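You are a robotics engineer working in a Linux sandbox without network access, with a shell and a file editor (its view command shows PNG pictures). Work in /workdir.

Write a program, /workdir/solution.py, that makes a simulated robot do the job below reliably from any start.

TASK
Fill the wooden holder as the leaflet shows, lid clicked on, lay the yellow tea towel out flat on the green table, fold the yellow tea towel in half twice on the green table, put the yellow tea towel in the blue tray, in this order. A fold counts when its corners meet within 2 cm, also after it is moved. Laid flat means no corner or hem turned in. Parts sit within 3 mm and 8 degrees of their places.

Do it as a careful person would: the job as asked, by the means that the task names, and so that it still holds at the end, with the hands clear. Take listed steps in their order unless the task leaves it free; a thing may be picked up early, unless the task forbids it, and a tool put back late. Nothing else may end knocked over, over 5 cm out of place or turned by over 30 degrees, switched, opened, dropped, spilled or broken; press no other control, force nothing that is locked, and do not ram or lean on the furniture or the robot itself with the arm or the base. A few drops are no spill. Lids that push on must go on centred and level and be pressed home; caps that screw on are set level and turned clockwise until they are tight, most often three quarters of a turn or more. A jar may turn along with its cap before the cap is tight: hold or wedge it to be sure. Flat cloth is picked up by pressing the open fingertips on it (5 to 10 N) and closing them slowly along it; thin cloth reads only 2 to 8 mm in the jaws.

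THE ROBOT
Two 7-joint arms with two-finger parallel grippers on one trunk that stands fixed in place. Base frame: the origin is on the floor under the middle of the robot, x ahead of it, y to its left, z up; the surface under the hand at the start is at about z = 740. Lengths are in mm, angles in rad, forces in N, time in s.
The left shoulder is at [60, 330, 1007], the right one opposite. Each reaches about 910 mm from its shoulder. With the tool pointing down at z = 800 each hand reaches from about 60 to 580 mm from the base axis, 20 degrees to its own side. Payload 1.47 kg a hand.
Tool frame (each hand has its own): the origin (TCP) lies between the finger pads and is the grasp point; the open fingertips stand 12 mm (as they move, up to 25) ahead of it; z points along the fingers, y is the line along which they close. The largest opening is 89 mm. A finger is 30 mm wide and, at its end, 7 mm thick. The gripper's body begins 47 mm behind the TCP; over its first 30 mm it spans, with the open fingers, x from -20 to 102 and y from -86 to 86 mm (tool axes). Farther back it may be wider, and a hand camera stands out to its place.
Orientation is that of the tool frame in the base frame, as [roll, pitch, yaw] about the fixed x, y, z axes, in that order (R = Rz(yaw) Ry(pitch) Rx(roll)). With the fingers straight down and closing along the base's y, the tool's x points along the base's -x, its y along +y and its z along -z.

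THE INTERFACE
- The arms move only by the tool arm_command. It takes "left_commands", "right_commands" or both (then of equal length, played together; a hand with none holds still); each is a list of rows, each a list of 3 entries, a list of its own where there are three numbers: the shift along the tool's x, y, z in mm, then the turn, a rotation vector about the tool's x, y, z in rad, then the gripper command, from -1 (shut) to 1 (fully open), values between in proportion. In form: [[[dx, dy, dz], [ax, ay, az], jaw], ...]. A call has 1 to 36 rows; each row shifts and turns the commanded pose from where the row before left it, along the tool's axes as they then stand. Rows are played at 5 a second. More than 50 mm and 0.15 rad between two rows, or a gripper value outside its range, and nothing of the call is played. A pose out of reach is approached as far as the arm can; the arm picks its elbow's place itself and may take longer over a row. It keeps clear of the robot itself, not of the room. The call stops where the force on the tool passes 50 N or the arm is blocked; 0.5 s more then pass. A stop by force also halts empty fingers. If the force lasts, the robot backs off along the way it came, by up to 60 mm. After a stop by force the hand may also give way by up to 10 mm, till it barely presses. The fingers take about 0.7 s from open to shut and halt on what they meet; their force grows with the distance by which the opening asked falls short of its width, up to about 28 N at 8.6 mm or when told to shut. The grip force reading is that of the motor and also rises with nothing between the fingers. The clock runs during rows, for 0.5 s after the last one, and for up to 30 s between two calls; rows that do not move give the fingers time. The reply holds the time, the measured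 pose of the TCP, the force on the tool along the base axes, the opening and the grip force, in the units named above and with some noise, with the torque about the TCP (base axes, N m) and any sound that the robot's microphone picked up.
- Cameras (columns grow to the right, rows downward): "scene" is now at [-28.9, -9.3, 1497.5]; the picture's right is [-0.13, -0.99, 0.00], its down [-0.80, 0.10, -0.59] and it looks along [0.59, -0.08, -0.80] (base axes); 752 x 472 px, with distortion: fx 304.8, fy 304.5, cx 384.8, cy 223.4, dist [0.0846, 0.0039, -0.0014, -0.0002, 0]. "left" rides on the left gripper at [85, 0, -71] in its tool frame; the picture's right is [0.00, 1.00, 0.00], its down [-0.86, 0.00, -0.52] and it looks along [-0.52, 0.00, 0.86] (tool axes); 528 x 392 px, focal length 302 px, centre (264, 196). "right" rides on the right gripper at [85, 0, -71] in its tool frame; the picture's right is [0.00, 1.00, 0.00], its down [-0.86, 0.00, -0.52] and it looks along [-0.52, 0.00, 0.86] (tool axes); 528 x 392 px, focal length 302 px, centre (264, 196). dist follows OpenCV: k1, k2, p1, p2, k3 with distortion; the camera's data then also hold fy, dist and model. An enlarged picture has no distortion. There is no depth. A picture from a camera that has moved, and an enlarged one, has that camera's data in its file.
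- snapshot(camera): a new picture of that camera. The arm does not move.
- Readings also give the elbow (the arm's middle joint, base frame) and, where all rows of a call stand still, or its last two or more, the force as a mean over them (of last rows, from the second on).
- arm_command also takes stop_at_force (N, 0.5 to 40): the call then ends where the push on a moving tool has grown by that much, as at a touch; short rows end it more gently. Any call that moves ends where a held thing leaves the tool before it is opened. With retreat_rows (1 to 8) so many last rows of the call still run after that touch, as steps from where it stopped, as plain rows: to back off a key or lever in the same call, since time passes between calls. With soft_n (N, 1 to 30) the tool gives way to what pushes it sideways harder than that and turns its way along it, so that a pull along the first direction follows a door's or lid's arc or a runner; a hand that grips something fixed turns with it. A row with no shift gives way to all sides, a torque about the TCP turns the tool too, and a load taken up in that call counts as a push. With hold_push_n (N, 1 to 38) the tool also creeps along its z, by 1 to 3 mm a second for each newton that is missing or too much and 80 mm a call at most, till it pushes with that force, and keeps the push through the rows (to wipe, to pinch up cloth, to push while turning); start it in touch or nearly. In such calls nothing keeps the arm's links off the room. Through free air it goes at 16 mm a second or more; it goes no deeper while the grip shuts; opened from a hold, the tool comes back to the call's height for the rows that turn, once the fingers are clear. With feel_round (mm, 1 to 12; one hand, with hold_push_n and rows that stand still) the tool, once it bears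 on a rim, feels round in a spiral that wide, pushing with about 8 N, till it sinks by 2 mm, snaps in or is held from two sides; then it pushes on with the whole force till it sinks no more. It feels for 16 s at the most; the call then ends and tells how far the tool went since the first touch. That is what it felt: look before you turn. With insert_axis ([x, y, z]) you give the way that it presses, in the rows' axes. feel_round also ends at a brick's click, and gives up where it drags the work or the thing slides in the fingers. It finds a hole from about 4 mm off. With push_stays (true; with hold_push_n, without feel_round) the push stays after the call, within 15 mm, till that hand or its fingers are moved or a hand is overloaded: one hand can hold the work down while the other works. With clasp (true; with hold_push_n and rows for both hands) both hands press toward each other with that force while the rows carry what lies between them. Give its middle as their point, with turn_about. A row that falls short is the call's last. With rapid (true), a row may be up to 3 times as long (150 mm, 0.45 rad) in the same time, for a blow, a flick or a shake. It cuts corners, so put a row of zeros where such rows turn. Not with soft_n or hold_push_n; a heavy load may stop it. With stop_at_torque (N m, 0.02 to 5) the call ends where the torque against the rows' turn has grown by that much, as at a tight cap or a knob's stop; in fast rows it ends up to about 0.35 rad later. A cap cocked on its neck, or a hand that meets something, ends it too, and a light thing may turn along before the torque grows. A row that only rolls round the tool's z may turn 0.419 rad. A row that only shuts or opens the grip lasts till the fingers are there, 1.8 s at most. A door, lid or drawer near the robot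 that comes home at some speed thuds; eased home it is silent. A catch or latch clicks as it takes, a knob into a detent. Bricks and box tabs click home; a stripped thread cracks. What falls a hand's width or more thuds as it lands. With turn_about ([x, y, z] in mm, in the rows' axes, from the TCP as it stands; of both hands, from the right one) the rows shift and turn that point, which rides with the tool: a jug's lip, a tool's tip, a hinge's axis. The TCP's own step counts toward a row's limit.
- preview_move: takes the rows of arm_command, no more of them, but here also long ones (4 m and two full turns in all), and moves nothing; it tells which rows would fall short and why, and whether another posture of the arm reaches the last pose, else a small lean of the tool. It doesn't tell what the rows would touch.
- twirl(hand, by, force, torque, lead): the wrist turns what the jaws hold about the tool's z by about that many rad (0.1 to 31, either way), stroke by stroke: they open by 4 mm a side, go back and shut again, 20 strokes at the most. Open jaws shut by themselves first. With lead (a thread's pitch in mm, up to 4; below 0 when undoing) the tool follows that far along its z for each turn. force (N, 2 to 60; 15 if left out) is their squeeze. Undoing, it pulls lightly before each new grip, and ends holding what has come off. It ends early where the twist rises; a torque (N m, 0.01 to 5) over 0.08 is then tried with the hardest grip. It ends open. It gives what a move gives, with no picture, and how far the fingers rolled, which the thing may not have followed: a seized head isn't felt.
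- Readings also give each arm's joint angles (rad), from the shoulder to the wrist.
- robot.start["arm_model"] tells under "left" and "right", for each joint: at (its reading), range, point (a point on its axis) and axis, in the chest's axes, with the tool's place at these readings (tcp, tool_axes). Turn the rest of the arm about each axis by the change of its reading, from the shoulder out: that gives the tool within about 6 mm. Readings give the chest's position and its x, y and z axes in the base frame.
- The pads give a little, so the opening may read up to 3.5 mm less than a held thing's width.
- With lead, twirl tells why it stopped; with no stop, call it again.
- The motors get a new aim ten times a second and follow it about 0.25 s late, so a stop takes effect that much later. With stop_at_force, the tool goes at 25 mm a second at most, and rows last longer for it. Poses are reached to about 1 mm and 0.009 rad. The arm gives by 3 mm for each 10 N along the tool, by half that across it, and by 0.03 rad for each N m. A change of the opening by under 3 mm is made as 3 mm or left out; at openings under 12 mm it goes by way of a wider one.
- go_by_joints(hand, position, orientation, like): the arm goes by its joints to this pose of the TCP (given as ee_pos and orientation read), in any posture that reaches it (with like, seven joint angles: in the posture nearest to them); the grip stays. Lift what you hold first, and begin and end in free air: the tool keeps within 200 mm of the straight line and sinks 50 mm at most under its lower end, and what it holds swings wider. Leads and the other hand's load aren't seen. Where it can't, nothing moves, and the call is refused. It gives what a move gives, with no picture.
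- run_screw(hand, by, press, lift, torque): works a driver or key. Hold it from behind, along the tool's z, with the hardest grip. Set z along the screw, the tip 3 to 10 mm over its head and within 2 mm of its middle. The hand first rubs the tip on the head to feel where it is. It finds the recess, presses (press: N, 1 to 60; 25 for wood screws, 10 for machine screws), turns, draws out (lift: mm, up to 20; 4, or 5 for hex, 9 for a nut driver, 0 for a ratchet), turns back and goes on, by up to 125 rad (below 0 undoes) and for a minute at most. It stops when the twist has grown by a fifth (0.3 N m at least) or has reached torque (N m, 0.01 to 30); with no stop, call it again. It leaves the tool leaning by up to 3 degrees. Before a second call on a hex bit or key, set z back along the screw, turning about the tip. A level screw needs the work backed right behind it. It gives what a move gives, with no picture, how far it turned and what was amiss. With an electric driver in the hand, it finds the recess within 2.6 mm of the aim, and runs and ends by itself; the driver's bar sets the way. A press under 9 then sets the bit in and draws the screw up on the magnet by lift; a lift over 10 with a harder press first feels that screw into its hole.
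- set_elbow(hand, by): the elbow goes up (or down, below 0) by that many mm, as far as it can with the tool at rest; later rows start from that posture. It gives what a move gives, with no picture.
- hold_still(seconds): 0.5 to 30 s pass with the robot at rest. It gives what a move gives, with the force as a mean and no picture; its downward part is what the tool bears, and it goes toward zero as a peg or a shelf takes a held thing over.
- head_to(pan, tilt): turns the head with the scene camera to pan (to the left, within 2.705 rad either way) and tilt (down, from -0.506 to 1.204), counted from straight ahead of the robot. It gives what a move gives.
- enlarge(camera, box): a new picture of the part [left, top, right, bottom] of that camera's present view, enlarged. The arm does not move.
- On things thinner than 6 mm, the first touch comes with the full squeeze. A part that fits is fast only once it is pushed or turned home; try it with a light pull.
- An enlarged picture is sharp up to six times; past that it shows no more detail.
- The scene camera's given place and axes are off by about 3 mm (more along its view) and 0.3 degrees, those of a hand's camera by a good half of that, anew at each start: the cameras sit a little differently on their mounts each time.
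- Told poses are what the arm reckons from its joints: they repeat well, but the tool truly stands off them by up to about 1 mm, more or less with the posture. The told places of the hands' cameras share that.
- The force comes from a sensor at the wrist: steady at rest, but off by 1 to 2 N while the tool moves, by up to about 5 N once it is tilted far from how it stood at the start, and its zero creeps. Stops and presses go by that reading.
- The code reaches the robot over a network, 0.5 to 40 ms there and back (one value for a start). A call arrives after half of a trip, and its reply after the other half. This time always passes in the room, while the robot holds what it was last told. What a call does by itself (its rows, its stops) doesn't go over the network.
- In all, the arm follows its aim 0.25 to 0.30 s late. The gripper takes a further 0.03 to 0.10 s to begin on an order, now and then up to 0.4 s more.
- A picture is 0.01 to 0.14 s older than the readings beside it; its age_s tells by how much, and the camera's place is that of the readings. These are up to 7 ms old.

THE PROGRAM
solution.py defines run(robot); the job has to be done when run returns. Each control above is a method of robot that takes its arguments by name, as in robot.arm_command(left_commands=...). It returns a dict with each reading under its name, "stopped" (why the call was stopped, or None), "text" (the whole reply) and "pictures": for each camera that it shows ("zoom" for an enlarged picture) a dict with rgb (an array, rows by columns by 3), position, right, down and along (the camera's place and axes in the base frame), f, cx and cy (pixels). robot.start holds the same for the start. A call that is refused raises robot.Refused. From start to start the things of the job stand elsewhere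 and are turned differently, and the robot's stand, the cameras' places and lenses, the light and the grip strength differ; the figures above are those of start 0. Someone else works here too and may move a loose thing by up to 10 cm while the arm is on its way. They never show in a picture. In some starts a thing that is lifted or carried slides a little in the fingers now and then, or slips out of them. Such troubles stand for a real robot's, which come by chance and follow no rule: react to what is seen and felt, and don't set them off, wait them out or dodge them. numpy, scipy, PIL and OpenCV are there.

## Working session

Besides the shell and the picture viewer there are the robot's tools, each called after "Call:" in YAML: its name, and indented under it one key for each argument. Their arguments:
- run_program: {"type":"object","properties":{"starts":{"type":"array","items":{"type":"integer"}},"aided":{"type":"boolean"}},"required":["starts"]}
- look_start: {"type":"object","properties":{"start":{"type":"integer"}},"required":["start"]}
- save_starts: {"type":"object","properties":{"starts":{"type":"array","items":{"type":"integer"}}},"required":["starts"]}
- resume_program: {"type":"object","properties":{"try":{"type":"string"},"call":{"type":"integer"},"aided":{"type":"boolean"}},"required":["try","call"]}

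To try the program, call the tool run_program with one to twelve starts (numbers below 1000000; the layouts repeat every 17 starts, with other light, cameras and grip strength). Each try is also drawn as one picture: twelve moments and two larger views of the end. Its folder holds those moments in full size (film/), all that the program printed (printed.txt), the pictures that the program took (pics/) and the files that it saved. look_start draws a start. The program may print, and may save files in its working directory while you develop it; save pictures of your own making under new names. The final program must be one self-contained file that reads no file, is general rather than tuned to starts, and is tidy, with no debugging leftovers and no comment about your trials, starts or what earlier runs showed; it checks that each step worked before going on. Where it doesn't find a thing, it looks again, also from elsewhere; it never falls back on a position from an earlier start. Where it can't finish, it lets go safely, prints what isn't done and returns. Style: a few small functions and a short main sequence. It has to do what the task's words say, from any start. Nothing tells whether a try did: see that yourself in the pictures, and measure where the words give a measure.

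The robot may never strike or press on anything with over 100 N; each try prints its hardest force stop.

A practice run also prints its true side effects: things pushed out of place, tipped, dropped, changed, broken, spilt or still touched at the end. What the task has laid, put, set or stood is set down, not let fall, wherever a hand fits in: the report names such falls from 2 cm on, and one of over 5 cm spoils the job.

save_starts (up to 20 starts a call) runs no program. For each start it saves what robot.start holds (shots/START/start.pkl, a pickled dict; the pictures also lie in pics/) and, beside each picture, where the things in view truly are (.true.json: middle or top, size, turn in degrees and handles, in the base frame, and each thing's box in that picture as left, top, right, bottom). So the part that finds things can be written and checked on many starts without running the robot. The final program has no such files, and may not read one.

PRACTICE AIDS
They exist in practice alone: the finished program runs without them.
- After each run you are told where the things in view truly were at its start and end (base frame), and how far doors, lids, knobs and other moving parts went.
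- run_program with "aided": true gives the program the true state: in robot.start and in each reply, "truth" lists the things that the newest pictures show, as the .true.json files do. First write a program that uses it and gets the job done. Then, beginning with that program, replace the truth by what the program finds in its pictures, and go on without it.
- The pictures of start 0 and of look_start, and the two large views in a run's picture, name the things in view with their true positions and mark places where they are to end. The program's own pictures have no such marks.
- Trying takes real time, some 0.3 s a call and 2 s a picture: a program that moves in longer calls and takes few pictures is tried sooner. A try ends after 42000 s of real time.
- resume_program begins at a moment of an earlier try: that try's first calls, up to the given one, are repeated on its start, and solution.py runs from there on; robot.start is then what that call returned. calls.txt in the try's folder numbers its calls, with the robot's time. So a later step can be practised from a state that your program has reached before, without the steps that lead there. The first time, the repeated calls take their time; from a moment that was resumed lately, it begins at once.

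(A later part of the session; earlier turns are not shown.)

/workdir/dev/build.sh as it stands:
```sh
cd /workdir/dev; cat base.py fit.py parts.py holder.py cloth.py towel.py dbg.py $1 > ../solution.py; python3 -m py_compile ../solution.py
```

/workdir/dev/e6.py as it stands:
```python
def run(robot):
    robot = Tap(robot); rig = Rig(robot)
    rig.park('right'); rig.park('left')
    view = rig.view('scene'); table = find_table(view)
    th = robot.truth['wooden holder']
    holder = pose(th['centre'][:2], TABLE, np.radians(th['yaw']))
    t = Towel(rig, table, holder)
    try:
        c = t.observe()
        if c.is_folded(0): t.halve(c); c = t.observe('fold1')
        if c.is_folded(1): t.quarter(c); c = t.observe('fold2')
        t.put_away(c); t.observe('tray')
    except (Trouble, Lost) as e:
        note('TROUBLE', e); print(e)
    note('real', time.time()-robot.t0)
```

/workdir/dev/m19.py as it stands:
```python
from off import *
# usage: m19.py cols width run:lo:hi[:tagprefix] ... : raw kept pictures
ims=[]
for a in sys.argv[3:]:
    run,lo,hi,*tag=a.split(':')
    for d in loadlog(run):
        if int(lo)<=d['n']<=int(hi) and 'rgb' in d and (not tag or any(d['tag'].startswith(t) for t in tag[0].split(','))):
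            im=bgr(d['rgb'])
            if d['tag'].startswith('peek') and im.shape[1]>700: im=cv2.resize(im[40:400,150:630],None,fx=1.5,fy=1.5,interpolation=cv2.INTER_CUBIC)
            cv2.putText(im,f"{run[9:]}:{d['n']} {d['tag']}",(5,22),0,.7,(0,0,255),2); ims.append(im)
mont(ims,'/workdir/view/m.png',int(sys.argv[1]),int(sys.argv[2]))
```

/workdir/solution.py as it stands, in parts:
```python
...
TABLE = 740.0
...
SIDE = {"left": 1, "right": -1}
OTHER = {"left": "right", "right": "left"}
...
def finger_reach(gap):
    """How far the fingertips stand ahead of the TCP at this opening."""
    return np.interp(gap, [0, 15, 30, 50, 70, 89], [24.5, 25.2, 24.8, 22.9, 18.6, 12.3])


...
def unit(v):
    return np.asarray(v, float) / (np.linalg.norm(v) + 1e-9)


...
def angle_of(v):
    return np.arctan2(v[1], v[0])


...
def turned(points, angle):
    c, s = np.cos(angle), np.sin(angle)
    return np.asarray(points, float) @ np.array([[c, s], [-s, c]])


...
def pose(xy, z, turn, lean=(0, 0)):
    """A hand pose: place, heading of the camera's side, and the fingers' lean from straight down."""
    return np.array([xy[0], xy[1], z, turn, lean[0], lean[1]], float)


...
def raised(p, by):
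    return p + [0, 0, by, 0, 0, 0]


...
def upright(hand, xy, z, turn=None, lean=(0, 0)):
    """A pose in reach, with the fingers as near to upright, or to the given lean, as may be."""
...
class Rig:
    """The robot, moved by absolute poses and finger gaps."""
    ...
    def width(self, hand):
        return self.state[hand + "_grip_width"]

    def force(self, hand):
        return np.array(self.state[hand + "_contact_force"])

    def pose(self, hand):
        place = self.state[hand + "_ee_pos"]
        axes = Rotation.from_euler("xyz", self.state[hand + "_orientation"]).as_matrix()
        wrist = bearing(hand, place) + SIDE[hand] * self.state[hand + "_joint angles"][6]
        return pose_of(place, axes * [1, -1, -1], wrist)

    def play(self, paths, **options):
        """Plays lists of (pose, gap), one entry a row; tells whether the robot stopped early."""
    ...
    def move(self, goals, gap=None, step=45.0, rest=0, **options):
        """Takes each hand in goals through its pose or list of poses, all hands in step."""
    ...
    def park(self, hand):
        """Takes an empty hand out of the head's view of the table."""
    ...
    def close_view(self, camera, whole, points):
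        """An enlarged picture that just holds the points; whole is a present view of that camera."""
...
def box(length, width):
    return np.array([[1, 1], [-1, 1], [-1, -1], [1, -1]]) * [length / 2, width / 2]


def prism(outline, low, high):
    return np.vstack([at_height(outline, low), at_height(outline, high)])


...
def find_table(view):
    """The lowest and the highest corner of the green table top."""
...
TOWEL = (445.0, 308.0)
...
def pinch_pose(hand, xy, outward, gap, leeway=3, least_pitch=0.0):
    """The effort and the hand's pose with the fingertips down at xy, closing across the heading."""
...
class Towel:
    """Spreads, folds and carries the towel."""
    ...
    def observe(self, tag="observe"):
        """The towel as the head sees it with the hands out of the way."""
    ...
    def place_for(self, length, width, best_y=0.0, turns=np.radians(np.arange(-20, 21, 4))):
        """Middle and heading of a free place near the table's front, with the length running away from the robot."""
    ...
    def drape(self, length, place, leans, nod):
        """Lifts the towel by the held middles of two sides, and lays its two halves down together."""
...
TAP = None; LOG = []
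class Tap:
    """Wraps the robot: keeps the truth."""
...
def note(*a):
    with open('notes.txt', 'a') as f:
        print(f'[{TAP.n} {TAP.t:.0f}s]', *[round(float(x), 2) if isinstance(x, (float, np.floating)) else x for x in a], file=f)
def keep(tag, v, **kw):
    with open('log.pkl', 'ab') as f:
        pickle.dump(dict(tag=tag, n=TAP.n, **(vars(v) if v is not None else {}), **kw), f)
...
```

```bash
cd /workdir; cat dev/holder.py; wc -l dev/fit.py dev/parts.py
```

```text
# ---------------------------------------------------------------- filling the holder

HAND = "left"
CLEAR = TABLE + 78  # a carried part's underside passes over everything at this height
PECKS = np.vstack([[0, 0], circle(1, 6), circle(1.9, 12), circle(2.8, 16)]) - [0.9, 0]  # in the hand's axes


def finger_blinds(rig):
    """Solids that hold the two fingers."""
    hand, gap = rig.pose(HAND), rig.width(HAND)
    finger = prism(box(37, 22), -finger_reach(gap) - 2, 40)
    return [placed(hand, finger + [0, side * (gap / 2 + 9), 0]) for side in (-1, 1)]


def grasp_pose(part, at, turn, pitch):
    """The hand's pose when it holds the part whose underside is at `at`."""
    tips = placed(at, [0, 0, part.tips + 15 * np.sin(pitch) * (part.tips < 10)])
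    return tips_at(pose(at, 0, turn, pitch * heading(turn)), tips, part.width)


def room_around(view, part, at, table):
    """A map of how far the table is free around a part."""
    grid = Map(at[:2] - 90, at[:2] + 90, 1.5)
    taken = grid.layer(view, ~colours(view)["green"], TABLE + 15) > 0.5
    taken &= ((grid.xy > table[0] + 15) & (grid.xy < table[1] - 15)).all(-1)
    for solid in solids_of(part):
        own = view.on_plane(view.pixels(placed(at, solid)), TABLE + 15)
        taken &= ~ndimage.binary_dilation(grid.filled(own), iterations=3)
    taken[0, 0] = True
    return grid, ndimage.distance_transform_edt(~taken) * grid.cell


class Filling:
    """Puts the parts into the holder, with the left hand."""

    def __init__(self, rig, table):
        self.rig, self.table = rig, table
        self.filled, self.spots, self.holder = [], {}, None
        self.levels = []  # the table's height as the hand's camera has seen it

    def levelled(self, p):
        return pose(p, np.median(self.levels), p[3])

    def overviews(self):
        """Views of the parts' side of the table: the head's first, then the hand's from several places."""
        rig, (low, high) = self.rig, self.table
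        rig.park(HAND)
        area = np.array([[low[0], high[1]], [low[0], high[1] - 700], [low[0] + 480, high[1] - 350]])
        yield rig.close_view("scene", rig.view("scene"), at_height(area, TABLE))
        for ahead, across in [(120, 170), (330, 170), (330, 430), (120, 430), (120, 700)]:
            yield rig.look(HAND, (min(low[0] + ahead, 650), high[1] - across), 260)

    def seat(self, part):
        return pose(placed(self.holder, part.seat), self.holder[2] + part.seat[2], self.holder[3])

    def seated_solids(self):
        return [placed(self.seat(part), solid * [1.1, 1.1, 1]) for part in self.filled for solid in solids_of(part)]

    def is_loose(self, xy):
        inside = (abs(turned(xy - self.holder[:2], -self.holder[3])) < np.array(HOLDER[:2]) / 2).all()
        return not inside and (xy > self.table[0] - 25).all() and (xy < self.table[1] + 25).all()

    def survey(self, view):
        """Notes where the view shows the parts that are still to go in."""
        grid = Map(self.table[0] + [-25, 350], self.table[1] + [-100, 25], 1.25)
        for part in RINGS + [STAMPS[0], POT, LID]:
            if part.kind == "stamp" or part not in self.filled:
                self.spots[self.key(part)] = [xy for xy in spot_parts(view, grid, part) if self.is_loose(xy)][:6]

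    @staticmethod
    def key(part):
        return part.kind if part.kind == "stamp" else part.name

    def find_holder(self):
        """Fixes the holder's pose with the hand's camera, starting where it was seen last."""
        rig, views, guess = self.rig, self.overviews(), self.holder
        while True:
            if guess is not None:
                rig.rise(HAND, TABLE + 160)
                rig.move({HAND: upright(HAND, guess, TABLE + 210)}, step=30, rest=1)
                view = rig.view(HAND)
                found = spot_holder(view, Map(guess[:2] - 260, guess[:2] + 260, 4), self.filled)
                note("holder", guess, found)
                if found is not None:
                    break
            view = next(views, None)
            if view is None:
                raise Trouble("the holder is nowhere to be seen")
            guess = spot_holder(view, Map(*self.table, 4), self.filled)
            if guess is not None and self.holder is None:
                self.holder = guess
                self.survey(view)
        if self.levels:
            found[3] = self.holder[3] + wrap(found[3] - self.holder[3], np.pi)
        elif np.linalg.norm(self.holder[:2] - found[:2]) < 15:
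            rig.scene_error = self.holder[:3] - at_height(found[:2], TABLE)
        self.levels.append(found[2])
        self.holder = self.levelled(found)
        return view

    def inspect(self, xy, parts):
        """Looks at a place from above; gives (part, pose, view) if one of the parts stands there or near."""
        for _ in range(2):
            view = self.rig.look(HAND, xy, 130)
            near = [spot for spot in spot_parts(view, Map(xy - 140, xy + 140, 1.25), parts[0]) if self.is_loose(spot)]
            if not near:
                note("nothing at", xy, parts[0].name)
                return None
            last, xy = xy, min(near, key=lambda spot: np.linalg.norm(spot - xy))
            if np.linalg.norm(xy - last) < 30:
                break
        close = self.rig.close_view(HAND, view, prism(box(75, 75) + xy, TABLE, TABLE + 50))
        p, share, part = max(((*fit_loose(close, part, xy), part) for part in parts), key=lambda fit: fit[1])
        note("inspect", part.name, p[:4], share)
        if share < (0.75 if part.kind == "stamp" else 0.55):
            return None
        self.levels.append(p[2])
        return part, self.levelled(p), view

    def find(self, parts):
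        views = self.overviews()
        while True:
            spots = self.spots.get(self.key(parts[0]), [])
            while spots:
                if found := self.inspect(spots.pop(0), parts):
                    return found
            view = next(views, None)
            if view is None:
                raise Trouble(f"the {parts[0].name} is nowhere to be seen")
            self.survey(view)

    def choose_grasp(self, part, at, view):
        """The hand's pose on the part: with room for the fingers, and in reach here and over the seat."""
        grid, room = room_around(view, part, at, self.table)
        fingers = np.array([[x, side * (part.width / 2 + y)] for x in range(-16, 17, 4) for y in (5, 12, 19)
                            for side in (-1, 1)])
        choices = []
        for twist in np.arange(-2.0, 2.01, 0.1):
            turn = bearing(HAND, at) + twist
            for pitch in np.arange(0, 0.4, 0.04):
                grasp = grasp_pose(part, raised(at, TABLE - np.median(self.levels)), turn, pitch)
                over = carried(grasp, at, self.goal(part, at, grasp))
                if in_reach(HAND, raised(grasp, 70)) and in_reach(HAND, raised(over, 70)):
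                    free = min(grid.value(room, turned(fingers, turn) + at[:2]).min(), 10)
                    choices.append((abs(twist) + abs(over[3] - bearing(HAND, over)) + 12 * pitch - free, grasp))
                    break
        if not choices:
            raise Trouble(f"the {part.name} is out of reach")
        return min(choices, key=lambda choice: choice[0])[1]

    def goal(self, part, held, hand):
        """The pose on its seat that the held part gets to with the wrist least turned."""
        seat = self.seat(part)
        turn = held[3] + bearing(HAND, seat) - hand[3]
        if part.sides:
            turn += wrap(seat[3] - turn, 2 * np.pi / part.sides)
        elif part.kind != "ring":  # the fingers pass between the stamps' stems
            turn += wrap(seat[3] - bearing(HAND, seat), np.pi / 2)
        return pose(seat, seat[2], turn)

    def holds(self, part):
        return abs(self.rig.width(HAND) - part.width + 1.5) < 4

    def grip(self, part):
        """Shuts the fingers on the part; tells whether they hold it."""
        rig, here = self.rig, self.rig.pose(HAND)
        rig.move({HAND: here}, gap=part.width + 4, rest=1)
        rig.move({HAND: here}, gap=part.width - 10, rest=2)
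        if self.holds(part):
            return True
        note("EMPTY", rig.width(HAND))
        self.let_go(part)
        return False

    def let_go(self, part):
        self.rig.move({HAND: self.rig.pose(HAND)}, gap=part.width + 10, rest=2)

    def pick(self, part, at, view):
        """Grips the part; gives its pose between the fingers, or None."""
        rig, grasp = self.rig, self.choose_grasp(part, at, view)
        above = raised(grasp, part.height - part.tips + 12)
        rig.move({HAND: [raised(grasp, 70), above]}, gap=part.width + 18, step=30, rest=2)
        view = rig.view(HAND)
        seen, share = fit_pose(view, part_edges(view, part), at, [3, 3, 0, 0.1 * bool(part.sides), 0, 0],
                               finger_blinds(rig))
        note("pregrasp", (seen - at)[:4], share, grasp[3:])
        if share < 0.15 or np.linalg.norm(seen[:2] - at[:2]) > 5:
            keep("pregrasp", view, at=at, part=part.name, blinds=finger_blinds(rig))
            return None
        grasp[:2] += seen[:2] - at[:2]
        if rig.move({HAND: grasp}, step=5, stop_at_force=6) or not self.grip(part):
            note("BUMP")
            return None
        across = heading(grasp[3] + np.pi / 2)
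        seen[:2] -= (seen[:2] - rig.pose(HAND)[:2]) @ across * across
        return seen

    def carry(self, held, to, **options):
        """Moves the held part to a pose; gives the pose that it has then."""
        hand = self.rig.pose(HAND)
        self.rig.move({HAND: carried(hand, held, to)}, **options)
        return carried(held, hand, self.rig.pose(HAND))

    def compare(self, part, held):
        """Fits the held part and the holder in one picture; gives the part's pose and whether the holder is there."""
        rig = self.rig
        view, blinds = rig.view(HAND), finger_blinds(rig)
        close = rig.close_view(HAND, view, placed(held, prism(circle(max(part.width, 36) / 2 + 6), 0, part.height)))
        edges, spin = part_edges(close, part), 0.1 * bool(part.sides)
        seen, share = fit_pose(close, edges, held, [2, 2, 0, spin, 0.03, 0.03], blinds)
        slid, better = fit_pose(close, edges, held, [4, 4, 4, 3 * spin, 0.1, 0.1], blinds, (8, 5, 3, 1.5, 0.8))
        note("   free fit", np.r_[(slid - held)[:3] @ frame(rig.pose(HAND)), np.degrees((slid - held)[3:])], better)
        if better > share + 0.2:
            seen, share = slid, better
        blinds += [placed(seen, solid * [1.15, 1.15, 1]) for solid in solids_of(part)] + self.seated_solids()
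        holder, agree = fit_pose(view, holder_edges(view, self.filled), self.levelled(self.holder),
                                 [5, 5, 0, 0.1, 0, 0], blinds, (9, 5, 3, 1.5, 0.8))
        note("compare part", np.r_[(seen - held)[:3] @ frame(rig.pose(HAND)), np.degrees((seen - held)[3:])], round(share, 2),
             "holder", np.r_[(holder - self.holder)[:3], np.degrees((holder - self.holder)[3])], round(agree, 2))
        keep("compare", view, close=vars(close), held=held, seen=seen, holder=holder, guess=self.holder, blinds=blinds,
             part=part.name, hand=rig.pose(HAND), width=rig.width(HAND), filled=[p.name for p in self.filled])
        if agree > 0.45:
            self.holder = holder
        return seen if share > 0.3 else held, agree > 0.45

    def align(self, part, held):
        """Brings the held part over its seat; gives its pose, or None if it has left the fingers."""
        rig = self.rig
        held = self.carry(held, raised(held, CLEAR - held[2]), step=20)
        for _ in range(6):
            if self.holds(part):
                goal = self.goal(part, held, rig.pose(HAND))
                held = self.carry(held, raised(goal, CLEAR - goal[2]), step=20, rest=2)
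            if not self.holds(part):
                return None
            held, there = self.compare(part, held)
            if not there:
                hand = rig.pose(HAND)
                self.find_holder()
                held = carried(held, hand, rig.pose(HAND))
            elif np.linalg.norm((held - self.goal(part, held, rig.pose(HAND)))[[0, 1, 3]] * [1, 1, 60]) < 6:
                return held
        raise Trouble("the holder does not keep its place")

    def insert(self, part, held):
        """Lowers the part into its seat and lets go of it there; tells whether that worked."""
        for pecks in (PECKS[:7], PECKS[:19], PECKS):
            held = self.align(part, held)
            if held is None:
                return False
            goal = self.goal(part, held, self.rig.pose(HAND))
            held = self.carry(held, raised(goal, held[2] - goal[2]))
            held = self.carry(held, raised(goal, part.depth + 4), step=12, rest=1)
            for offset in turned(pecks, self.rig.pose(HAND)[3]):
                aim = goal + np.r_[offset, 0, 0, 0, 0]
                held = self.carry(held, raised(aim, part.depth + 3), rest=1)
                held = self.carry(held, raised(aim, -3), step=1.5, stop_at_force=4)
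                note("down", offset, (held - goal)[:3], self.rig.force(HAND), self.rig.width(HAND), (self.rig.state["stopped"] or "")[:60])
                if not self.holds(part):
                    return False
                if held[2] - goal[2] < 3:
                    self.let_go(part)
                    return True
                held = self.carry(held, raised(held, goal[2] + part.depth + 3 - held[2]))
        raise Trouble(f"the {part.name} does not go into its seat")

    def is_seated(self, part, view):
        """Whether a view from above the holder shows the part in its seat."""
        seat = self.seat(part)
        close = self.rig.close_view(HAND, view, placed(seat, prism(circle(40), 0, part.height)))
        p, share = fit_pose(close, part_edges(close, part), seat, [3, 3, 3, 0.1 * bool(part.sides), 0.1, 0.1])
        note("seated?", part.name, p - seat, share)
        return share > 0.4 and np.linalg.norm((p - seat)[:3]) < 3.5 and np.linalg.norm((p - seat)[3:]) < 0.13

    def recover(self, part, home):
        """Sees where a part has fallen, and stands it on its old place if it leans; tells whether it is seated."""
        rig, xy = self.rig, self.rig.pose(HAND)[:2]
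        note("SLIPPED", rig.width(HAND), xy, rig.state["stopped"])
        if np.linalg.norm(xy - self.seat(part)[:2]) < 60 and self.is_seated(part, self.find_holder()):
            return True
        for reach in (130, 30):
            view = rig.look(HAND, xy, 60 + reach + 60 * (reach < 50))
            at, share = fit_fallen(view, part, xy, reach, [(done, self.seat(done)) for done in self.filled])
            note("fallen", at, share, [t for n, t in TAP.truth.items() if part.name.split()[0] in n])
            keep("fallen", view, at=at, part=part.name, xy=xy, holder=self.holder, filled=[p.name for p in self.filled])
            xy = at[:2]
        tilt = np.linalg.norm(at[4:])
        if share > 0.4 and (tilt > 0.12 or not self.is_loose(xy)):
            turn = bearing(HAND, xy) + (wrap(angle_of(at[4:]) - bearing(HAND, xy), np.pi) if tilt > 0.12 else 0)
            grasp = grasp_pose(part, at, turn, np.clip(at[4:] @ heading(turn), -0.35, 0.8))
            rig.move({HAND: raised(grasp, 70)}, gap=part.width + 18, rest=1)
            rig.move({HAND: grasp}, step=5, stop_at_force=6)
            if self.grip(part):
                held = self.carry(at, raised(at, max(CLEAR + 10 - at[2], 40)), step=20)
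                level = pose(home, CLEAR, at[3])
                held = self.carry(self.carry(held, level, step=20), raised(level, TABLE + 25 - CLEAR), step=20)
                self.carry(held, raised(level, TABLE - 5 - CLEAR), step=3, stop_at_force=4)
                self.let_go(part)
                xy = home[:2]
        self.spots[self.key(part)].insert(0, xy)
        return False

    def click_lid(self):
        """Presses the lid home with the shut fingers."""
        rig = self.rig
        top = raised(self.seat(LID), LID.height)
        for _ in range(3):
            rig.rise(HAND, top[2] + 60)
            above = tips_at(upright(HAND, top, top[2] + 45), top[:3] + [0, 0, 12], 0)
            rig.move({HAND: above}, gap=0, rest=2)
            rig.sounds.clear()
            rig.move({HAND: raised(above, -20)}, step=1.5, stop_at_force=5)
            note("touch", (rig.pose(HAND) - above)[:3])
            for _ in range(14):
                force = rig.force(HAND)
                if rig.sounds or np.linalg.norm(force) > 41:
                    break
                rig.move({HAND: rig.pose(HAND) + np.r_[0.15 * force[:2], -2.5, 0, 0, 0]}, step=1)
                note("pressed", (rig.pose(HAND) - above)[:3], rig.force(HAND), rig.sounds, rig.state["stopped"])
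            rig.rise(HAND)
            if any("snap" in sound or "click" in sound for sound in rig.sounds):
                return
        raise Trouble("the lid did not click")

    def place(self, parts):
        """Puts one of these parts into the holder."""
        for _ in range(8):
            part, at, view = self.find(parts)
            held = self.pick(part, at, view)
            if held is None:
                self.spots[self.key(part)].insert(0, at[:2])
            elif self.insert(part, held) or self.recover(part, at):
                self.filled.append(part)
                return
        raise Trouble(f"the {part.name} is not in the holder")

    def fill(self):
        self.find_holder()
        for parts in [[ring] for ring in RINGS] + [STAMPS] * 4 + [[POT], [LID]]:
            self.place([part for part in parts if part not in self.filled])
        self.click_lid()
        view = self.find_holder()
        keep("filled", view, holder=self.holder)
        for part in STAMPS + [RINGS[-1], LID]:
            self.is_seated(part, view)
  103 dev/fit.py
  247 dev/parts.py
  350 total
```

```bash
cd /workdir; sh dev/build.sh e6.py; ls runs | tail -8
```

```text
010_start6
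010_start7
010_start9
011_start9
012_start9
013_start9
014_start9
015_start9
```

Call:
resume_program:
  try: "010_start9"
  call: 324
  aided: true

```text
start 9: the program ran to its end; ended at 597 s after 78 calls; force stops 0; side effects: none; picture: runs/016_start9/film.png
truly, at the start (base frame, mm): wooden holder middle [761.0, 284.0, 769.0], turned -91.0 degrees; large pastry ring middle [627.0, 208.0, 748.0], turned -57.0 degrees; medium pastry ring middle [519.0, 405.0, 748.0], turned 91.0 degrees; small pastry ring middle [566.0, 86.0, 748.0], turned 103.0 degrees; tiny pastry ring middle [548.0, 252.0, 748.0], turned 161.0 degrees; round cake stamp middle [507.0, 479.0, 765.0], turned -123.0 degrees; square cake stamp middle [448.0, 356.0, 765.0], turned 57.0 degrees; triangular cake stamp middle [667.0, 336.0, 765.0], turned -136.0 degrees; oblong cake stamp middle [586.0, 393.0, 765.0], turned 99.0 degrees; dye pot middle [662.0, 474.0, 755.0], turned -25.0 degrees; dye pot lid middle [487.0, 265.0, 746.0], turned -109.0 degrees; yellow tea towel middle [717.0, -80.0, 760.0], its own corners [[635.0, -123.0, 741.0], [722.0, -200.0, 752.0], [864.0, -25.0, 741.0], [720.0, 72.0, 741.0]], 28% lying open; green table top [765.0, -50.0, 740.0], turned -90.0 degrees; tray top [605.0, -466.0, 744.0], turned -91.0 degrees
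truly, at the end (base frame, mm): wooden holder middle [760.0, 285.0, 769.0], turned -91.0 degrees; large pastry ring middle [761.0, 362.0, 766.0], turned -42.0 degrees; medium pastry ring middle [761.0, 363.0, 776.0], turned 84.0 degrees; small pastry ring middle [761.0, 362.0, 786.0], turned 131.0 degrees; tiny pastry ring middle [761.0, 363.0, 796.0], turned 172.0 degrees; round cake stamp middle [736.0, 303.0, 775.0], turned -142.0 degrees; square cake stamp middle [785.0, 302.0, 775.0], turned 89.0 degrees; triangular cake stamp middle [737.0, 251.0, 775.0], turned -91.0 degrees; oblong cake stamp middle [785.0, 250.0, 775.0], turned 90.0 degrees; dye pot middle [759.0, 198.0, 765.0], turned -35.0 degrees; dye pot lid middle [759.0, 198.0, 781.0], turned -103.0 degrees; yellow tea towel middle [600.0, -452.0, 757.0], its own corners [[462.0, -463.0, 745.0], [578.0, -386.0, 745.0], [556.0, -362.0, 745.0], [540.0, -382.0, 745.0]], 21% lying open; green table top [765.0, -50.0, 740.0], turned -90.0 degrees; tray top [605.0, -466.0, 744.0], turned -91.0 degrees; blue tray middle [605.0, -466.0, 752.0], turned -91.0 degrees
```

```bash
cd /workdir; cut -c1-330 runs/016_start9/notes.txt; cd dev; python3 m19.py 4 480 016_start9:0:999
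```

```text
[5 447s] OBSERVE area 138 [310. 442. 306. 439.] [0.69, 0.55, 0.45, 0.13] [[459, -13, 741], [464, -325, 747], [905, -326, 744], [901, -20, 741]] open 0.95 top 752.0 sides [312. 441. 306. 442.] diag [545. 533.]
[7 452s] side left [677.03 -14.36] [ 6.53 -0.54] 1.6 [[459, -13, 741], [464, -325, 747], [905, -326, 744], [901, -20, 741]] open 0.95 top 752.0 sides [312. 441. 306. 442.] diag [545. 533.]
[11 468s] PINCHED left 54 36.0 8 ok 1.77 3.97 9.0 3.0 3.0 [-1.54  0.01 -0.15]
[13 472s] side right [ 687.3  -322.14] [-2.26 -7.79] -1.54 [[490, 4, 741], [461, -307, 747], [913, -314, 746], [885, -3, 741]] open 0.93 top 772.0 sides [312. 452. 312. 395.] diag [529. 522.]
[17 487s] PINCHED right 54 36.0 8 ok 2.66 4.96 9.0 7.0 2.2 [1.6 0.  0. ]
[17 487s] place [583.86 -40.  ] 0.2 26.62
[19 492s]   draped 259.3 [[688, -9, 786], [669, -315, 782], [676, -329, 782], [688, -18, 784]] open 0.08 top 1008.0 sides [307.  16. 311.   9.] diag [320. 298.]
[22 502s]   folded 259.3 3.0 2.2 [[443, 99, 741], [502, -206, 749], [508, -218, 741], [441, 94, 741]] open 0.48 top 772.0 sides [311.  16. 319.   5.] diag [324. 306.]
[22 502s]    release at [array([642.46, 106.31,  17.2 ]), array([ 694.48, -150.13,   15.5 ])]
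[30 511s] FOLD1 area 74 [320. 227. 310. 220.] [0.73, 0.65, 0.54, 0.5] [[443, 99, 741], [502, -206, 749], [507, -218, 741], [440, 93, 741]] open 0.51 top 755.0 sides [311.  15. 318.   7.] diag [323. 305.]
[32 515s] side right [475.07 -56.24] [-10.95  -5.57] -2.95 [[443, 99, 741], [502, -206, 749], [507, -218, 741], [440, 93, 741]] open 0.51 top 755.0 sides [311.  15. 318.   7.] diag [323. 305.]
[36 525s] PINCHED right 78 36.0 8 ok 3.24 11.04 3.7 4.1 4.1 [0.19 0.25 0.05]
[38 529s] side left [694.39 -13.8 ] [-8.22 -0.48] 0.19 [[420, 39, 742], [477, -173, 750], [484, -193, 741], [421, 45, 741]] open 0.45 top 786.0 sides [220.  23. 246.   6.] diag [241. 225.]
[42 539s] PINCHED left 78 36.0 8 ok 2.55 10.75 4.3 3.7 3.7 [0.19 0.   0.  ]
[42 539s] place [529.61 -60.  ] 0.0 25.0
[44 542s]   draped 168.75 [[465, -70, 807], [478, -78, 804], [493, -76, 763], [474, -69, 796]] open 0.07 top 953.0 sides [16. 44. 39. 14.] diag [52. 13.]
[47 551s]   folded 168.75 3.7 4.1 [[471, -183, 743], [467, -168, 741], [429, -152, 741], [462, -174, 743]] open 0.25 top 783.0 sides [16. 41. 40. 13.] diag [52.  8.]
[47 551s]    release at [array([ 582.46, -144.11,   16.23]), array([582.11,  25.07,  17.76])]
[55 562s] FOLD2 area 42 [209. 191. 212. 151.] [0.37, 0.28, 0.14, 0.13, 0.12] [[469, -183, 743], [466, -168, 741], [428, -151, 741], [460, -173, 743]] open 0.28 top 765.0 sides [15. 42. 39. 13.] diag [52.  8.]
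[56 562s] tray [ 601.7 -460.5] -0.02 {'name': 'tray', 'top': [605.0, -466.0, 744.0], 'size': [229.0, 299.0], 'yaw': -91.0}
[61 579s] PINCHED right 78 36.0 8 ok 4.35 12.65 8.1 4.4 4.1 [1.45 0.   0.  ]
[62 579s]   scooped [[487, -170, 746], [477, -168, 741], [439, -150, 741], [471, -173, 744]] open 0.25 top 780.0 sides [11. 42. 40. 16.] diag [52.  8.]
[65 583s]   lifted [[473, -132, 832], [570, -92, 770], [549, -99, 751], [551, -102, 779]] open 0.09 top 956.0 sides [122.  29.  28.  99.] diag [116.  23.]
[68 586s]   by the tray [[512, -226, 837], [584, -306, 768], [571, -285, 749], [567, -285, 777]] open 0.1 top 957.0 sides [128.  31.  28. 101.] diag [121.  28.]
[71 591s]   in the tray [[462, -463, 745], [578, -386, 745], [556, -362, 745], [540, -382, 745]] open 0.2 top 787.0 sides [139.  33.  26. 112.] diag [138.  38.]
[72 591s]    release at [array([ 600.5 , -515.64,   21.6 ])]
[78 596s] TRAY area 32 [145. 135. 164. 232.] [0.53, 0.13, 0.11, 0.06, 0.05] [[462, -463, 745], [578, -386, 745], [556, -362, 745], [540, -382, 745]] open 0.21 top 784.0 sides [139.  33.  26. 112.] diag [138.  38.]
[78 596s] real 677.58
```

View /workdir/view/m.png

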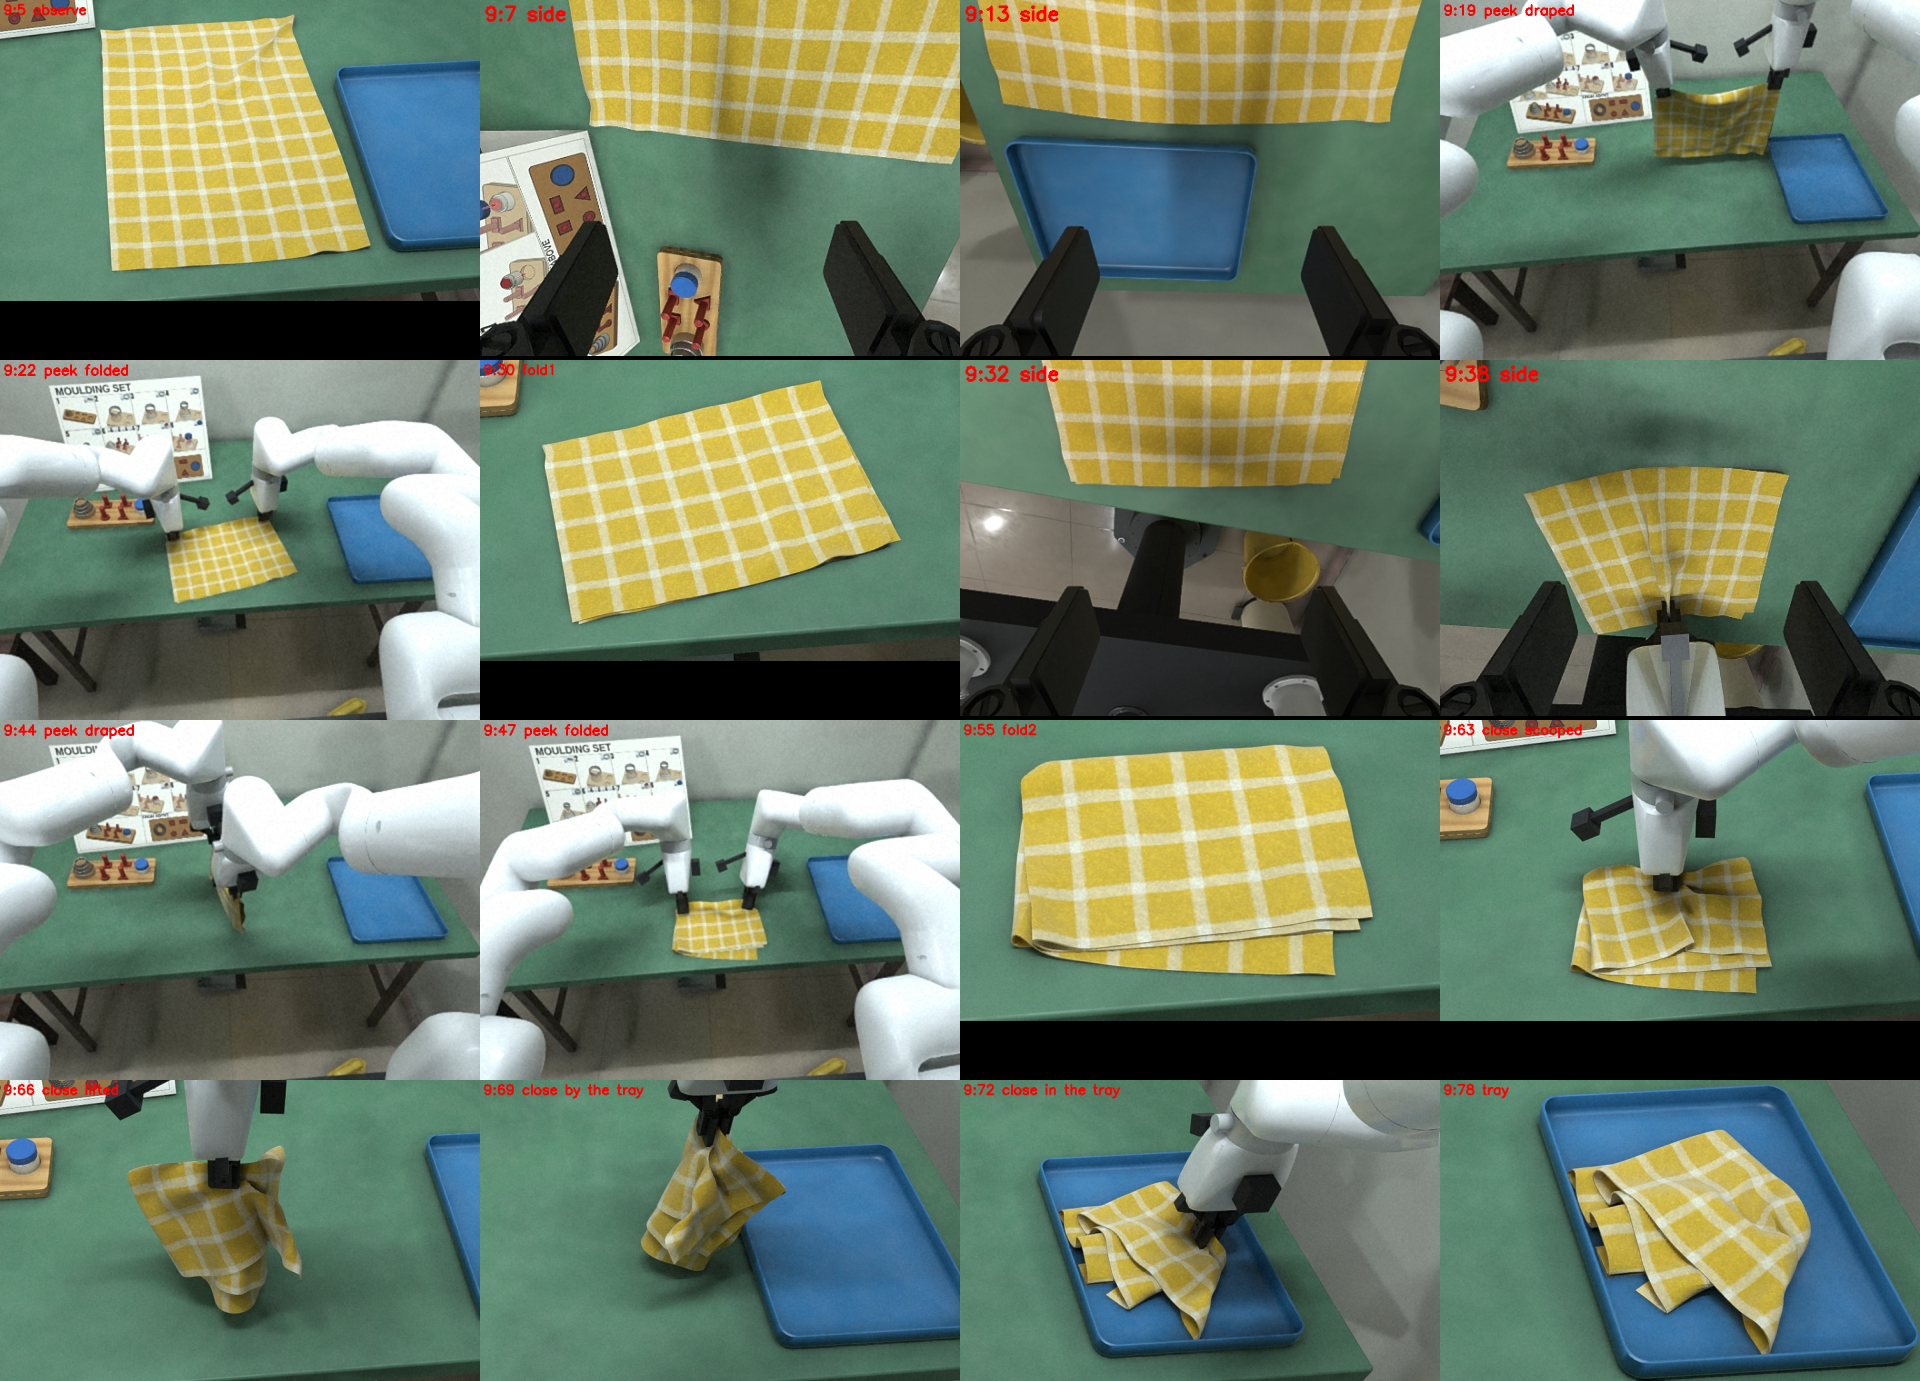

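```bash
cd /workdir; cat dev/e7.py; cut -c1-250 runs/015_start9/notes.txt | head -40; cut -c1-250 runs/014_start9/notes.txt | head -40; sed -n '30,37p' runs/016_start9/calls.txt | cut -c1-300
```

```text
def corners(rig, xy=None):
    v = rig.view('scene')
    if xy is not None: keep('ridge', rig.close_view('scene', v, prism(box(60, 60) + xy - [20, 0], TABLE, TABLE + 30)))
    return np.array(TAP.truth['yellow tea towel']['own_corners'])
def run(robot):
    robot = Tap(robot); rig = Rig(robot); hand = 'left'
    rig.park('right'); rig.park('left')
    C = corners(rig); gap = 78; force = 7
    xy = np.array([C[:, 0].mean() + 22, C[:, 1].mean()])
    p = tips_at(pose(xy, 0, 0), at_height(xy, TABLE), gap)
    rig.move({hand: raised(p, 30)}, gap=gap, rest=2)
    rig.move({hand: raised(p, -8)}, step=5, stop_at_force=3)
    def tell(tag):
        C1 = corners(rig, xy); D = (C1 - C)[:, 1] * [-1, 1, 1, -1]
        note(tag, 'F', rig.force(hand), 'w', rig.width(hand), 'tips', placed(rig.pose(hand), [0, 0, -finger_reach(rig.width(hand))])[2] - TABLE, 'moved L up/low', D[[0, 3]], 'R', D[[1, 2]], TAP.truth['yellow tea towel']['top_z'])
    for a, b, n in [(78, 40, 5), (40, 28, 2), (28, 20, 1), (20, 13, 1), (13, 0, 2)]:
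        rig.play({hand: [(rig.pose(hand), g) for g in [*np.linspace(a, b, n + 1)[1:], b]]}, hold_push_n=force)
        tell(f'to {b}')
    rig.move({hand: raised(rig.pose(hand), 16)}, step=8); tell('lift')
    here = placed(rig.pose(hand), [0, 0, -finger_reach(0)])
    rig.move({hand: tips_at(upright(hand, xy, TABLE + 45, 0, 0.6), here, 0)}, step=8); tell('lean')
    note('real', time.time()-robot.t0)
[8 517s] to 40 F [ 1.3 -0.7  7.8] w 39.6 tips 2.71 moved L up/low [24. 24.] R [21. 20.] 760.0
[11 518s] to 28 F [0.4 0.2 7.8] w 28.5 tips 2.66 moved L up/low [30. 30.] R [26. 25.] 770.0
[14 519s] to 20 F [0.6 0.1 6.7] w 20.4 tips 2.74 moved L up/low [34. 34.] R [30. 28.] 771.0
[17 521s] to 13 F [ 0.1 -0.1  6.5] w 13.3 tips 2.68 moved L up/low [39. 39.] R [34. 30.] 772.0
[20 525s] to 0 F [0.3 0.4 8. ] w 4.1 tips 2.61 moved L up/low [40. 40.] R [38. 31.] 773.0
[23 526s] lift F [ 0.  -0.4  0.2] w 4.1 tips 14.61 moved L up/low [39. 39.] R [41. 30.] 785.0
[26 528s] lean F [-0.8  0.1  3.6] w 4.1 tips 16.8 moved L up/low [42. 43.] R [48. 29.] 790.0
[26 528s] real 115.6
[8 518s] PROBE 7 5 0 0 26 tilt [ 0.   -0.16] F [-0.9  1.   6.1] Tx 0.09 0.03 w 39.6 moved L up/low [26. 26.] R [23. 22.]
[11 522s]       back [23. 23.] [21. 20.] widths 306.0 313.0 x [439. 439. 440. 440.]
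[16 530s] PROBE 11 5 0 0 26 tilt [ 0.7  -0.16] F [-1.4  1.4 11.5] Tx 0.17 -0.02 w 38.1 moved L up/low [30. 30.] R [22. 19.]
[19 533s]       back [29. 28.] [20. 20.] widths 303.0 312.0 x [437. 436. 439. 439.]
[24 540s] PROBE 7 2 0 0 26 tilt [0.2  0.16] F [-0.4  0.3  7.2] Tx 0.05 0.06 w 40.7 moved L up/low [23. 23.] R [20. 19.]
[27 542s]       back [16. 17.] [13. 12.] widths 289.0 299.0 x [434. 432. 434. 436.]
[32 549s] PROBE 7 5 0.02 0 26 tilt [-0.01  1.36] F [ 0.5 -0.5  6. ] Tx -0.19 -0.17 w 40.3 moved L up/low [23. 23.] R [19. 18.]
[35 552s]       back [12. 12.] [18. 17.] widths 277.0 287.0 x [429. 432. 434. 431.]
[40 559s] PROBE 7 5 -0.02 0 26 tilt [-0.2  -1.56] F [-1.2  1.3  7.6] Tx 0.27 0.08 w 39.2 moved L up/low [25. 25.] R [19. 18.]
[43 564s]       back [28. 27.] [17. 16.] widths 278.0 287.0 x [429. 431. 433. 432.]
[48 571s] PROBE 4 5 0 0 26 tilt [-0.4   0.04] F [-0.7  0.4  4.6] Tx -0.08 -0.02 w 40.0 moved L up/low [22. 22.] R [18. 17.]
[51 574s]       back [10. 11.] [13. 12.] widths 261.0 271.0 x [424. 429. 431. 426.]
[56 585s] PROBE 7 14 0 0 26 tilt [ 0.7  -0.06] F [0.  0.3 7.1] Tx 0.04 0.01 w 40.7 moved L up/low [22. 22.] R [18. 17.]
[59 591s]       back [23. 23.] [19. 18.] widths 263.0 273.0 x [422. 429. 431. 425.]
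[64 598s] PROBE 7 5 0 0.2 26 tilt [20.4  -0.04] F [-0.8  0.   5.8] Tx 0.03 0.06 w 39.6 moved L up/low [24. 25.] R [18. 19.]
[67 601s]       back [25. 25.] [18. 18.] widths 264.0 272.0 x [423. 430. 431. 425.]
[72 608s] PROBE 7 5 0 -0.2 26 tilt [-20.1   -0.22] F [-0.1  0.5  6.6] Tx 0.05 -0.04 w 40.0 moved L up/low [26. 25.] R [22. 22.]
[75 612s]       back [22. 22.] [21. 20.] widths 259.0 267.0 x [419. 427. 428. 422.]
[80 620s] PROBE 7 5 0 0 12 tilt [-0.1  -0.16] F [-1.6  0.6  7.7] Tx 0.08 0.07 w 40.0 moved L up/low [19. 20.] R [19. 18.]
[83 623s]       back [22. 22.] [21. 20.] widths 264.0 271.0 x [421. 429. 430. 423.]
[88 630s] PROBE 7 5 0 0 45 tilt [ 0.2  -0.04] F [-0.7  0.4  7.4] Tx 0.05 0.07 w 39.6 moved L up/low [24. 23.] R [22. 21.]
[91 633s]       back [19. 18.] [15. 14.] widths 252.0 259.0 x [418. 428. 428. 421.]
[96 663s] PROBE 14 5 0 0 26 tilt [ 0.3  -0.76] F [-0.8  0.7 11.5] Tx 0.06 0.14 w 91.0 moved L up/low [45. 44.] R [35. 33.]
[99 690s]       back [8. 8.] [5. 5.] widths 185.0 195.0 x [404. 417. 415. 407.]
[104 697s] PROBE 7 5 0 0 26 tilt [0.2  0.16] F [-1.   1.   6.5] Tx 0.05 0.0 w 39.6 moved L up/low [20. 19.] R [19. 18.]
[107 700s]       back [20. 20.] [18. 18.] widths 184.0 196.0 x [404. 416. 414. 407.]
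[107 700s] real 805.89
30 37.9 s snapshot
31 39.3 s arm_command
32 40.4 s arm_command
33 41.8 s arm_command
34 43.1 s arm_command
35 46.6 s arm_command
36 46.7 s snapshot
37 46.7 s enlarge
```

```bash
cd /workdir/dev; python3 m19.py 4 480 015_start9:0:999
```

```text
(no output)
```

View /workdir/view/m.png

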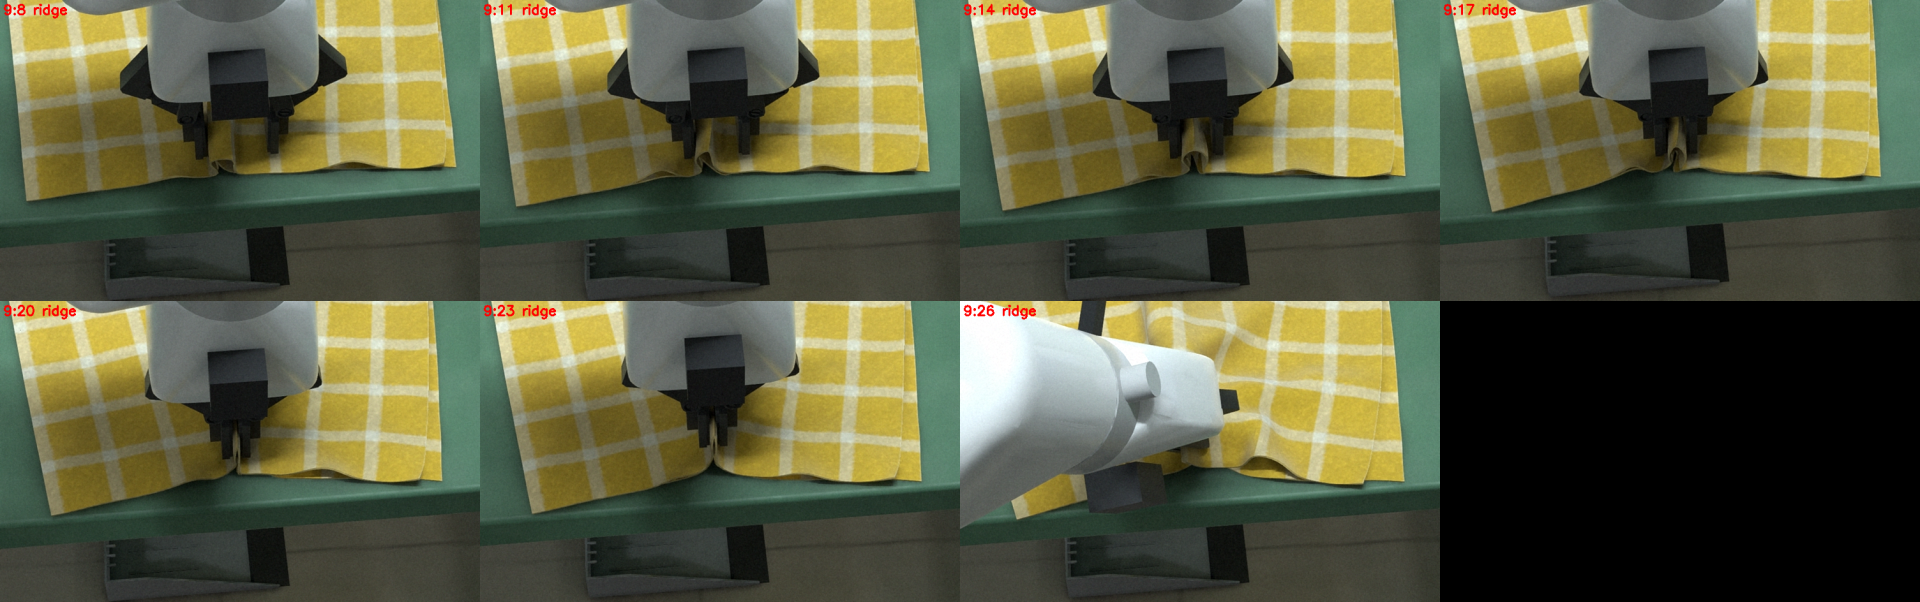

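```bash
cd /workdir; cat > dev/e8.py <<'EOF'
def corners(rig, tag=None, xy=None):
    v = rig.view('scene')
    if tag: keep(tag, rig.close_view('scene', v, prism(box(200, 260) + xy, TABLE, TABLE + 30)))
    return np.array(TAP.truth['yellow tea towel']['own_corners'])
def run(robot):
    robot = Tap(robot); rig = Rig(robot)
    rig.park('right'); rig.park('left')
    view = rig.view('scene'); table = find_table(view)
    th = robot.truth['wooden holder']
    t = Towel(rig, table, pose(th['centre'][:2], TABLE, np.radians(th['yaw'])))
    t.observe()
    C = corners(rig); gap = V['gap']; note('VARIANT', V)
    N = C[:, :2].mean(0); across = unit((C[0] + C[3] - C[1] - C[2])[:2]); along = turned(across, -np.pi / 2)
    near = 'right' if along[1] > 0 else 'left'; far = OTHER[near]
    spots = {near: (N + V['inset'] * along, angle_of(-along), 0.25), far: (N + (222 - 26) * along, angle_of(along), 0)}
    P = {h: pinch_pose(h, xy, out, gap, 0, pitch)[1] for h, (xy, out, pitch) in spots.items()}
    for h in (far, near):
        rig.move({h: upright(h, P[h], TABLE + 120, P[h][3])}, gap=gap)
        rig.move({h: raised(P[h], 25)}, rest=1)
    def tell(tag, pic=True):
        C1 = corners(rig, tag if pic else None, N + 60 * along); D = (C1 - C)[:, :2] @ across * [-1, 1, 1, -1]
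        note(tag, 'F', [rig.force(h)[2] for h in (near, far)], 'w', [rig.width(h) for h in (near, far)], 'moved A/D', D[[0, 3]].round(), 'B/C', D[[1, 2]].round(), 'z', (C1[:, 2] - TABLE).round(), TAP.truth['yellow tea towel']['top_z'])
    for group in {'both': [(near, far)], 'far': [(far,), (near,)]}[V['order']]:
        for h in group:
            rig.move({h: raised(P[h], -8)}, step=5, stop_at_force=3)
        steps = np.linspace(gap, V['until'], V['rows'] + 1)[1:]
        rig.play({h: [(raised(rig.pose(h), finger_reach(g) - finger_reach(gap)), g) for g in [*steps, steps[-1]]] for h in group}, hold_push_n=V['force'])
        tell('gathered')
        if V['until']:
            rig.move({h: raised(rig.pose(h), V['ease']) for h in group})
            rig.move({h: rig.pose(h) for h in group}, gap=0, rest=1)
            tell('shut')
        rig.move({h: raised(rig.pose(h), 16) for h in group}, step=8)
    for h in SIDE: t.twist[h] = rig.pose(h)[3] - spots[h][1]
    tell('lifted')
    leans = {near: np.array([0, -0.25 * SIDE[near]]), far: np.zeros(2)}
    t.drape(TOWEL[1] / 2, t.place_for(TOWEL[1] / 2 + 20, TOWEL[0] / 2, -60), leans, V['nod'])
    t.observe('fold2')
    note('real', time.time()-robot.t0)
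V = dict(gap=78, inset=26, force=8, rows=8, until=22, ease=5, order='both', nod=-0.5)
EOF
cat > dev/var.sh <<'EOF'
sh /workdir/dev/build.sh $1; echo "V.update($2)" >> /workdir/solution.py
EOF
sh dev/var.sh e8.py ""
```

```text
(no output)
```

Call:
resume_program:
  try: "016_start9"
  call: 354
  aided: true

```text
start 9: the program ran to its end; ended at 562 s after 35 calls; force stops 0; side effects: none; picture: runs/017_start9/film.png
truly, at the start (base frame, mm): wooden holder middle [761.0, 284.0, 769.0], turned -91.0 degrees; large pastry ring middle [627.0, 208.0, 748.0], turned -57.0 degrees; medium pastry ring middle [519.0, 405.0, 748.0], turned 91.0 degrees; small pastry ring middle [566.0, 86.0, 748.0], turned 103.0 degrees; tiny pastry ring middle [548.0, 252.0, 748.0], turned 161.0 degrees; round cake stamp middle [507.0, 479.0, 765.0], turned -123.0 degrees; square cake stamp middle [448.0, 356.0, 765.0], turned 57.0 degrees; triangular cake stamp middle [667.0, 336.0, 765.0], turned -136.0 degrees; oblong cake stamp middle [586.0, 393.0, 765.0], turned 99.0 degrees; dye pot middle [662.0, 474.0, 755.0], turned -25.0 degrees; dye pot lid middle [487.0, 265.0, 746.0], turned -109.0 degrees; yellow tea towel middle [717.0, -80.0, 760.0], its own corners [[635.0, -123.0, 741.0], [722.0, -200.0, 752.0], [864.0, -25.0, 741.0], [720.0, 72.0, 741.0]], 28% lying open; green table top [765.0, -50.0, 740.0], turned -90.0 degrees; tray top [605.0, -466.0, 744.0], turned -91.0 degrees
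truly, at the end (base frame, mm): wooden holder middle [760.0, 285.0, 769.0], turned -91.0 degrees; large pastry ring middle [761.0, 362.0, 766.0], turned -42.0 degrees; medium pastry ring middle [761.0, 363.0, 776.0], turned 84.0 degrees; small pastry ring middle [761.0, 362.0, 786.0], turned 131.0 degrees; tiny pastry ring middle [761.0, 363.0, 796.0], turned 172.0 degrees; round cake stamp middle [736.0, 303.0, 775.0], turned -142.0 degrees; square cake stamp middle [785.0, 302.0, 775.0], turned 89.0 degrees; triangular cake stamp middle [737.0, 251.0, 775.0], turned -91.0 degrees; oblong cake stamp middle [785.0, 250.0, 775.0], turned 90.0 degrees; dye pot middle [759.0, 198.0, 765.0], turned -35.0 degrees; dye pot lid middle [759.0, 198.0, 781.0], turned -103.0 degrees; yellow tea towel middle [532.0, -69.0, 745.0], its own corners [[457.0, -176.0, 745.0], [476.0, -182.0, 741.0], [458.0, -180.0, 741.0], [454.0, -175.0, 744.0]], 26% lying open; green table top [765.0, -50.0, 740.0], turned -90.0 degrees; tray top [605.0, -466.0, 744.0], turned -91.0 degrees; blue tray middle [605.0, -466.0, 752.0], turned -91.0 degrees
```

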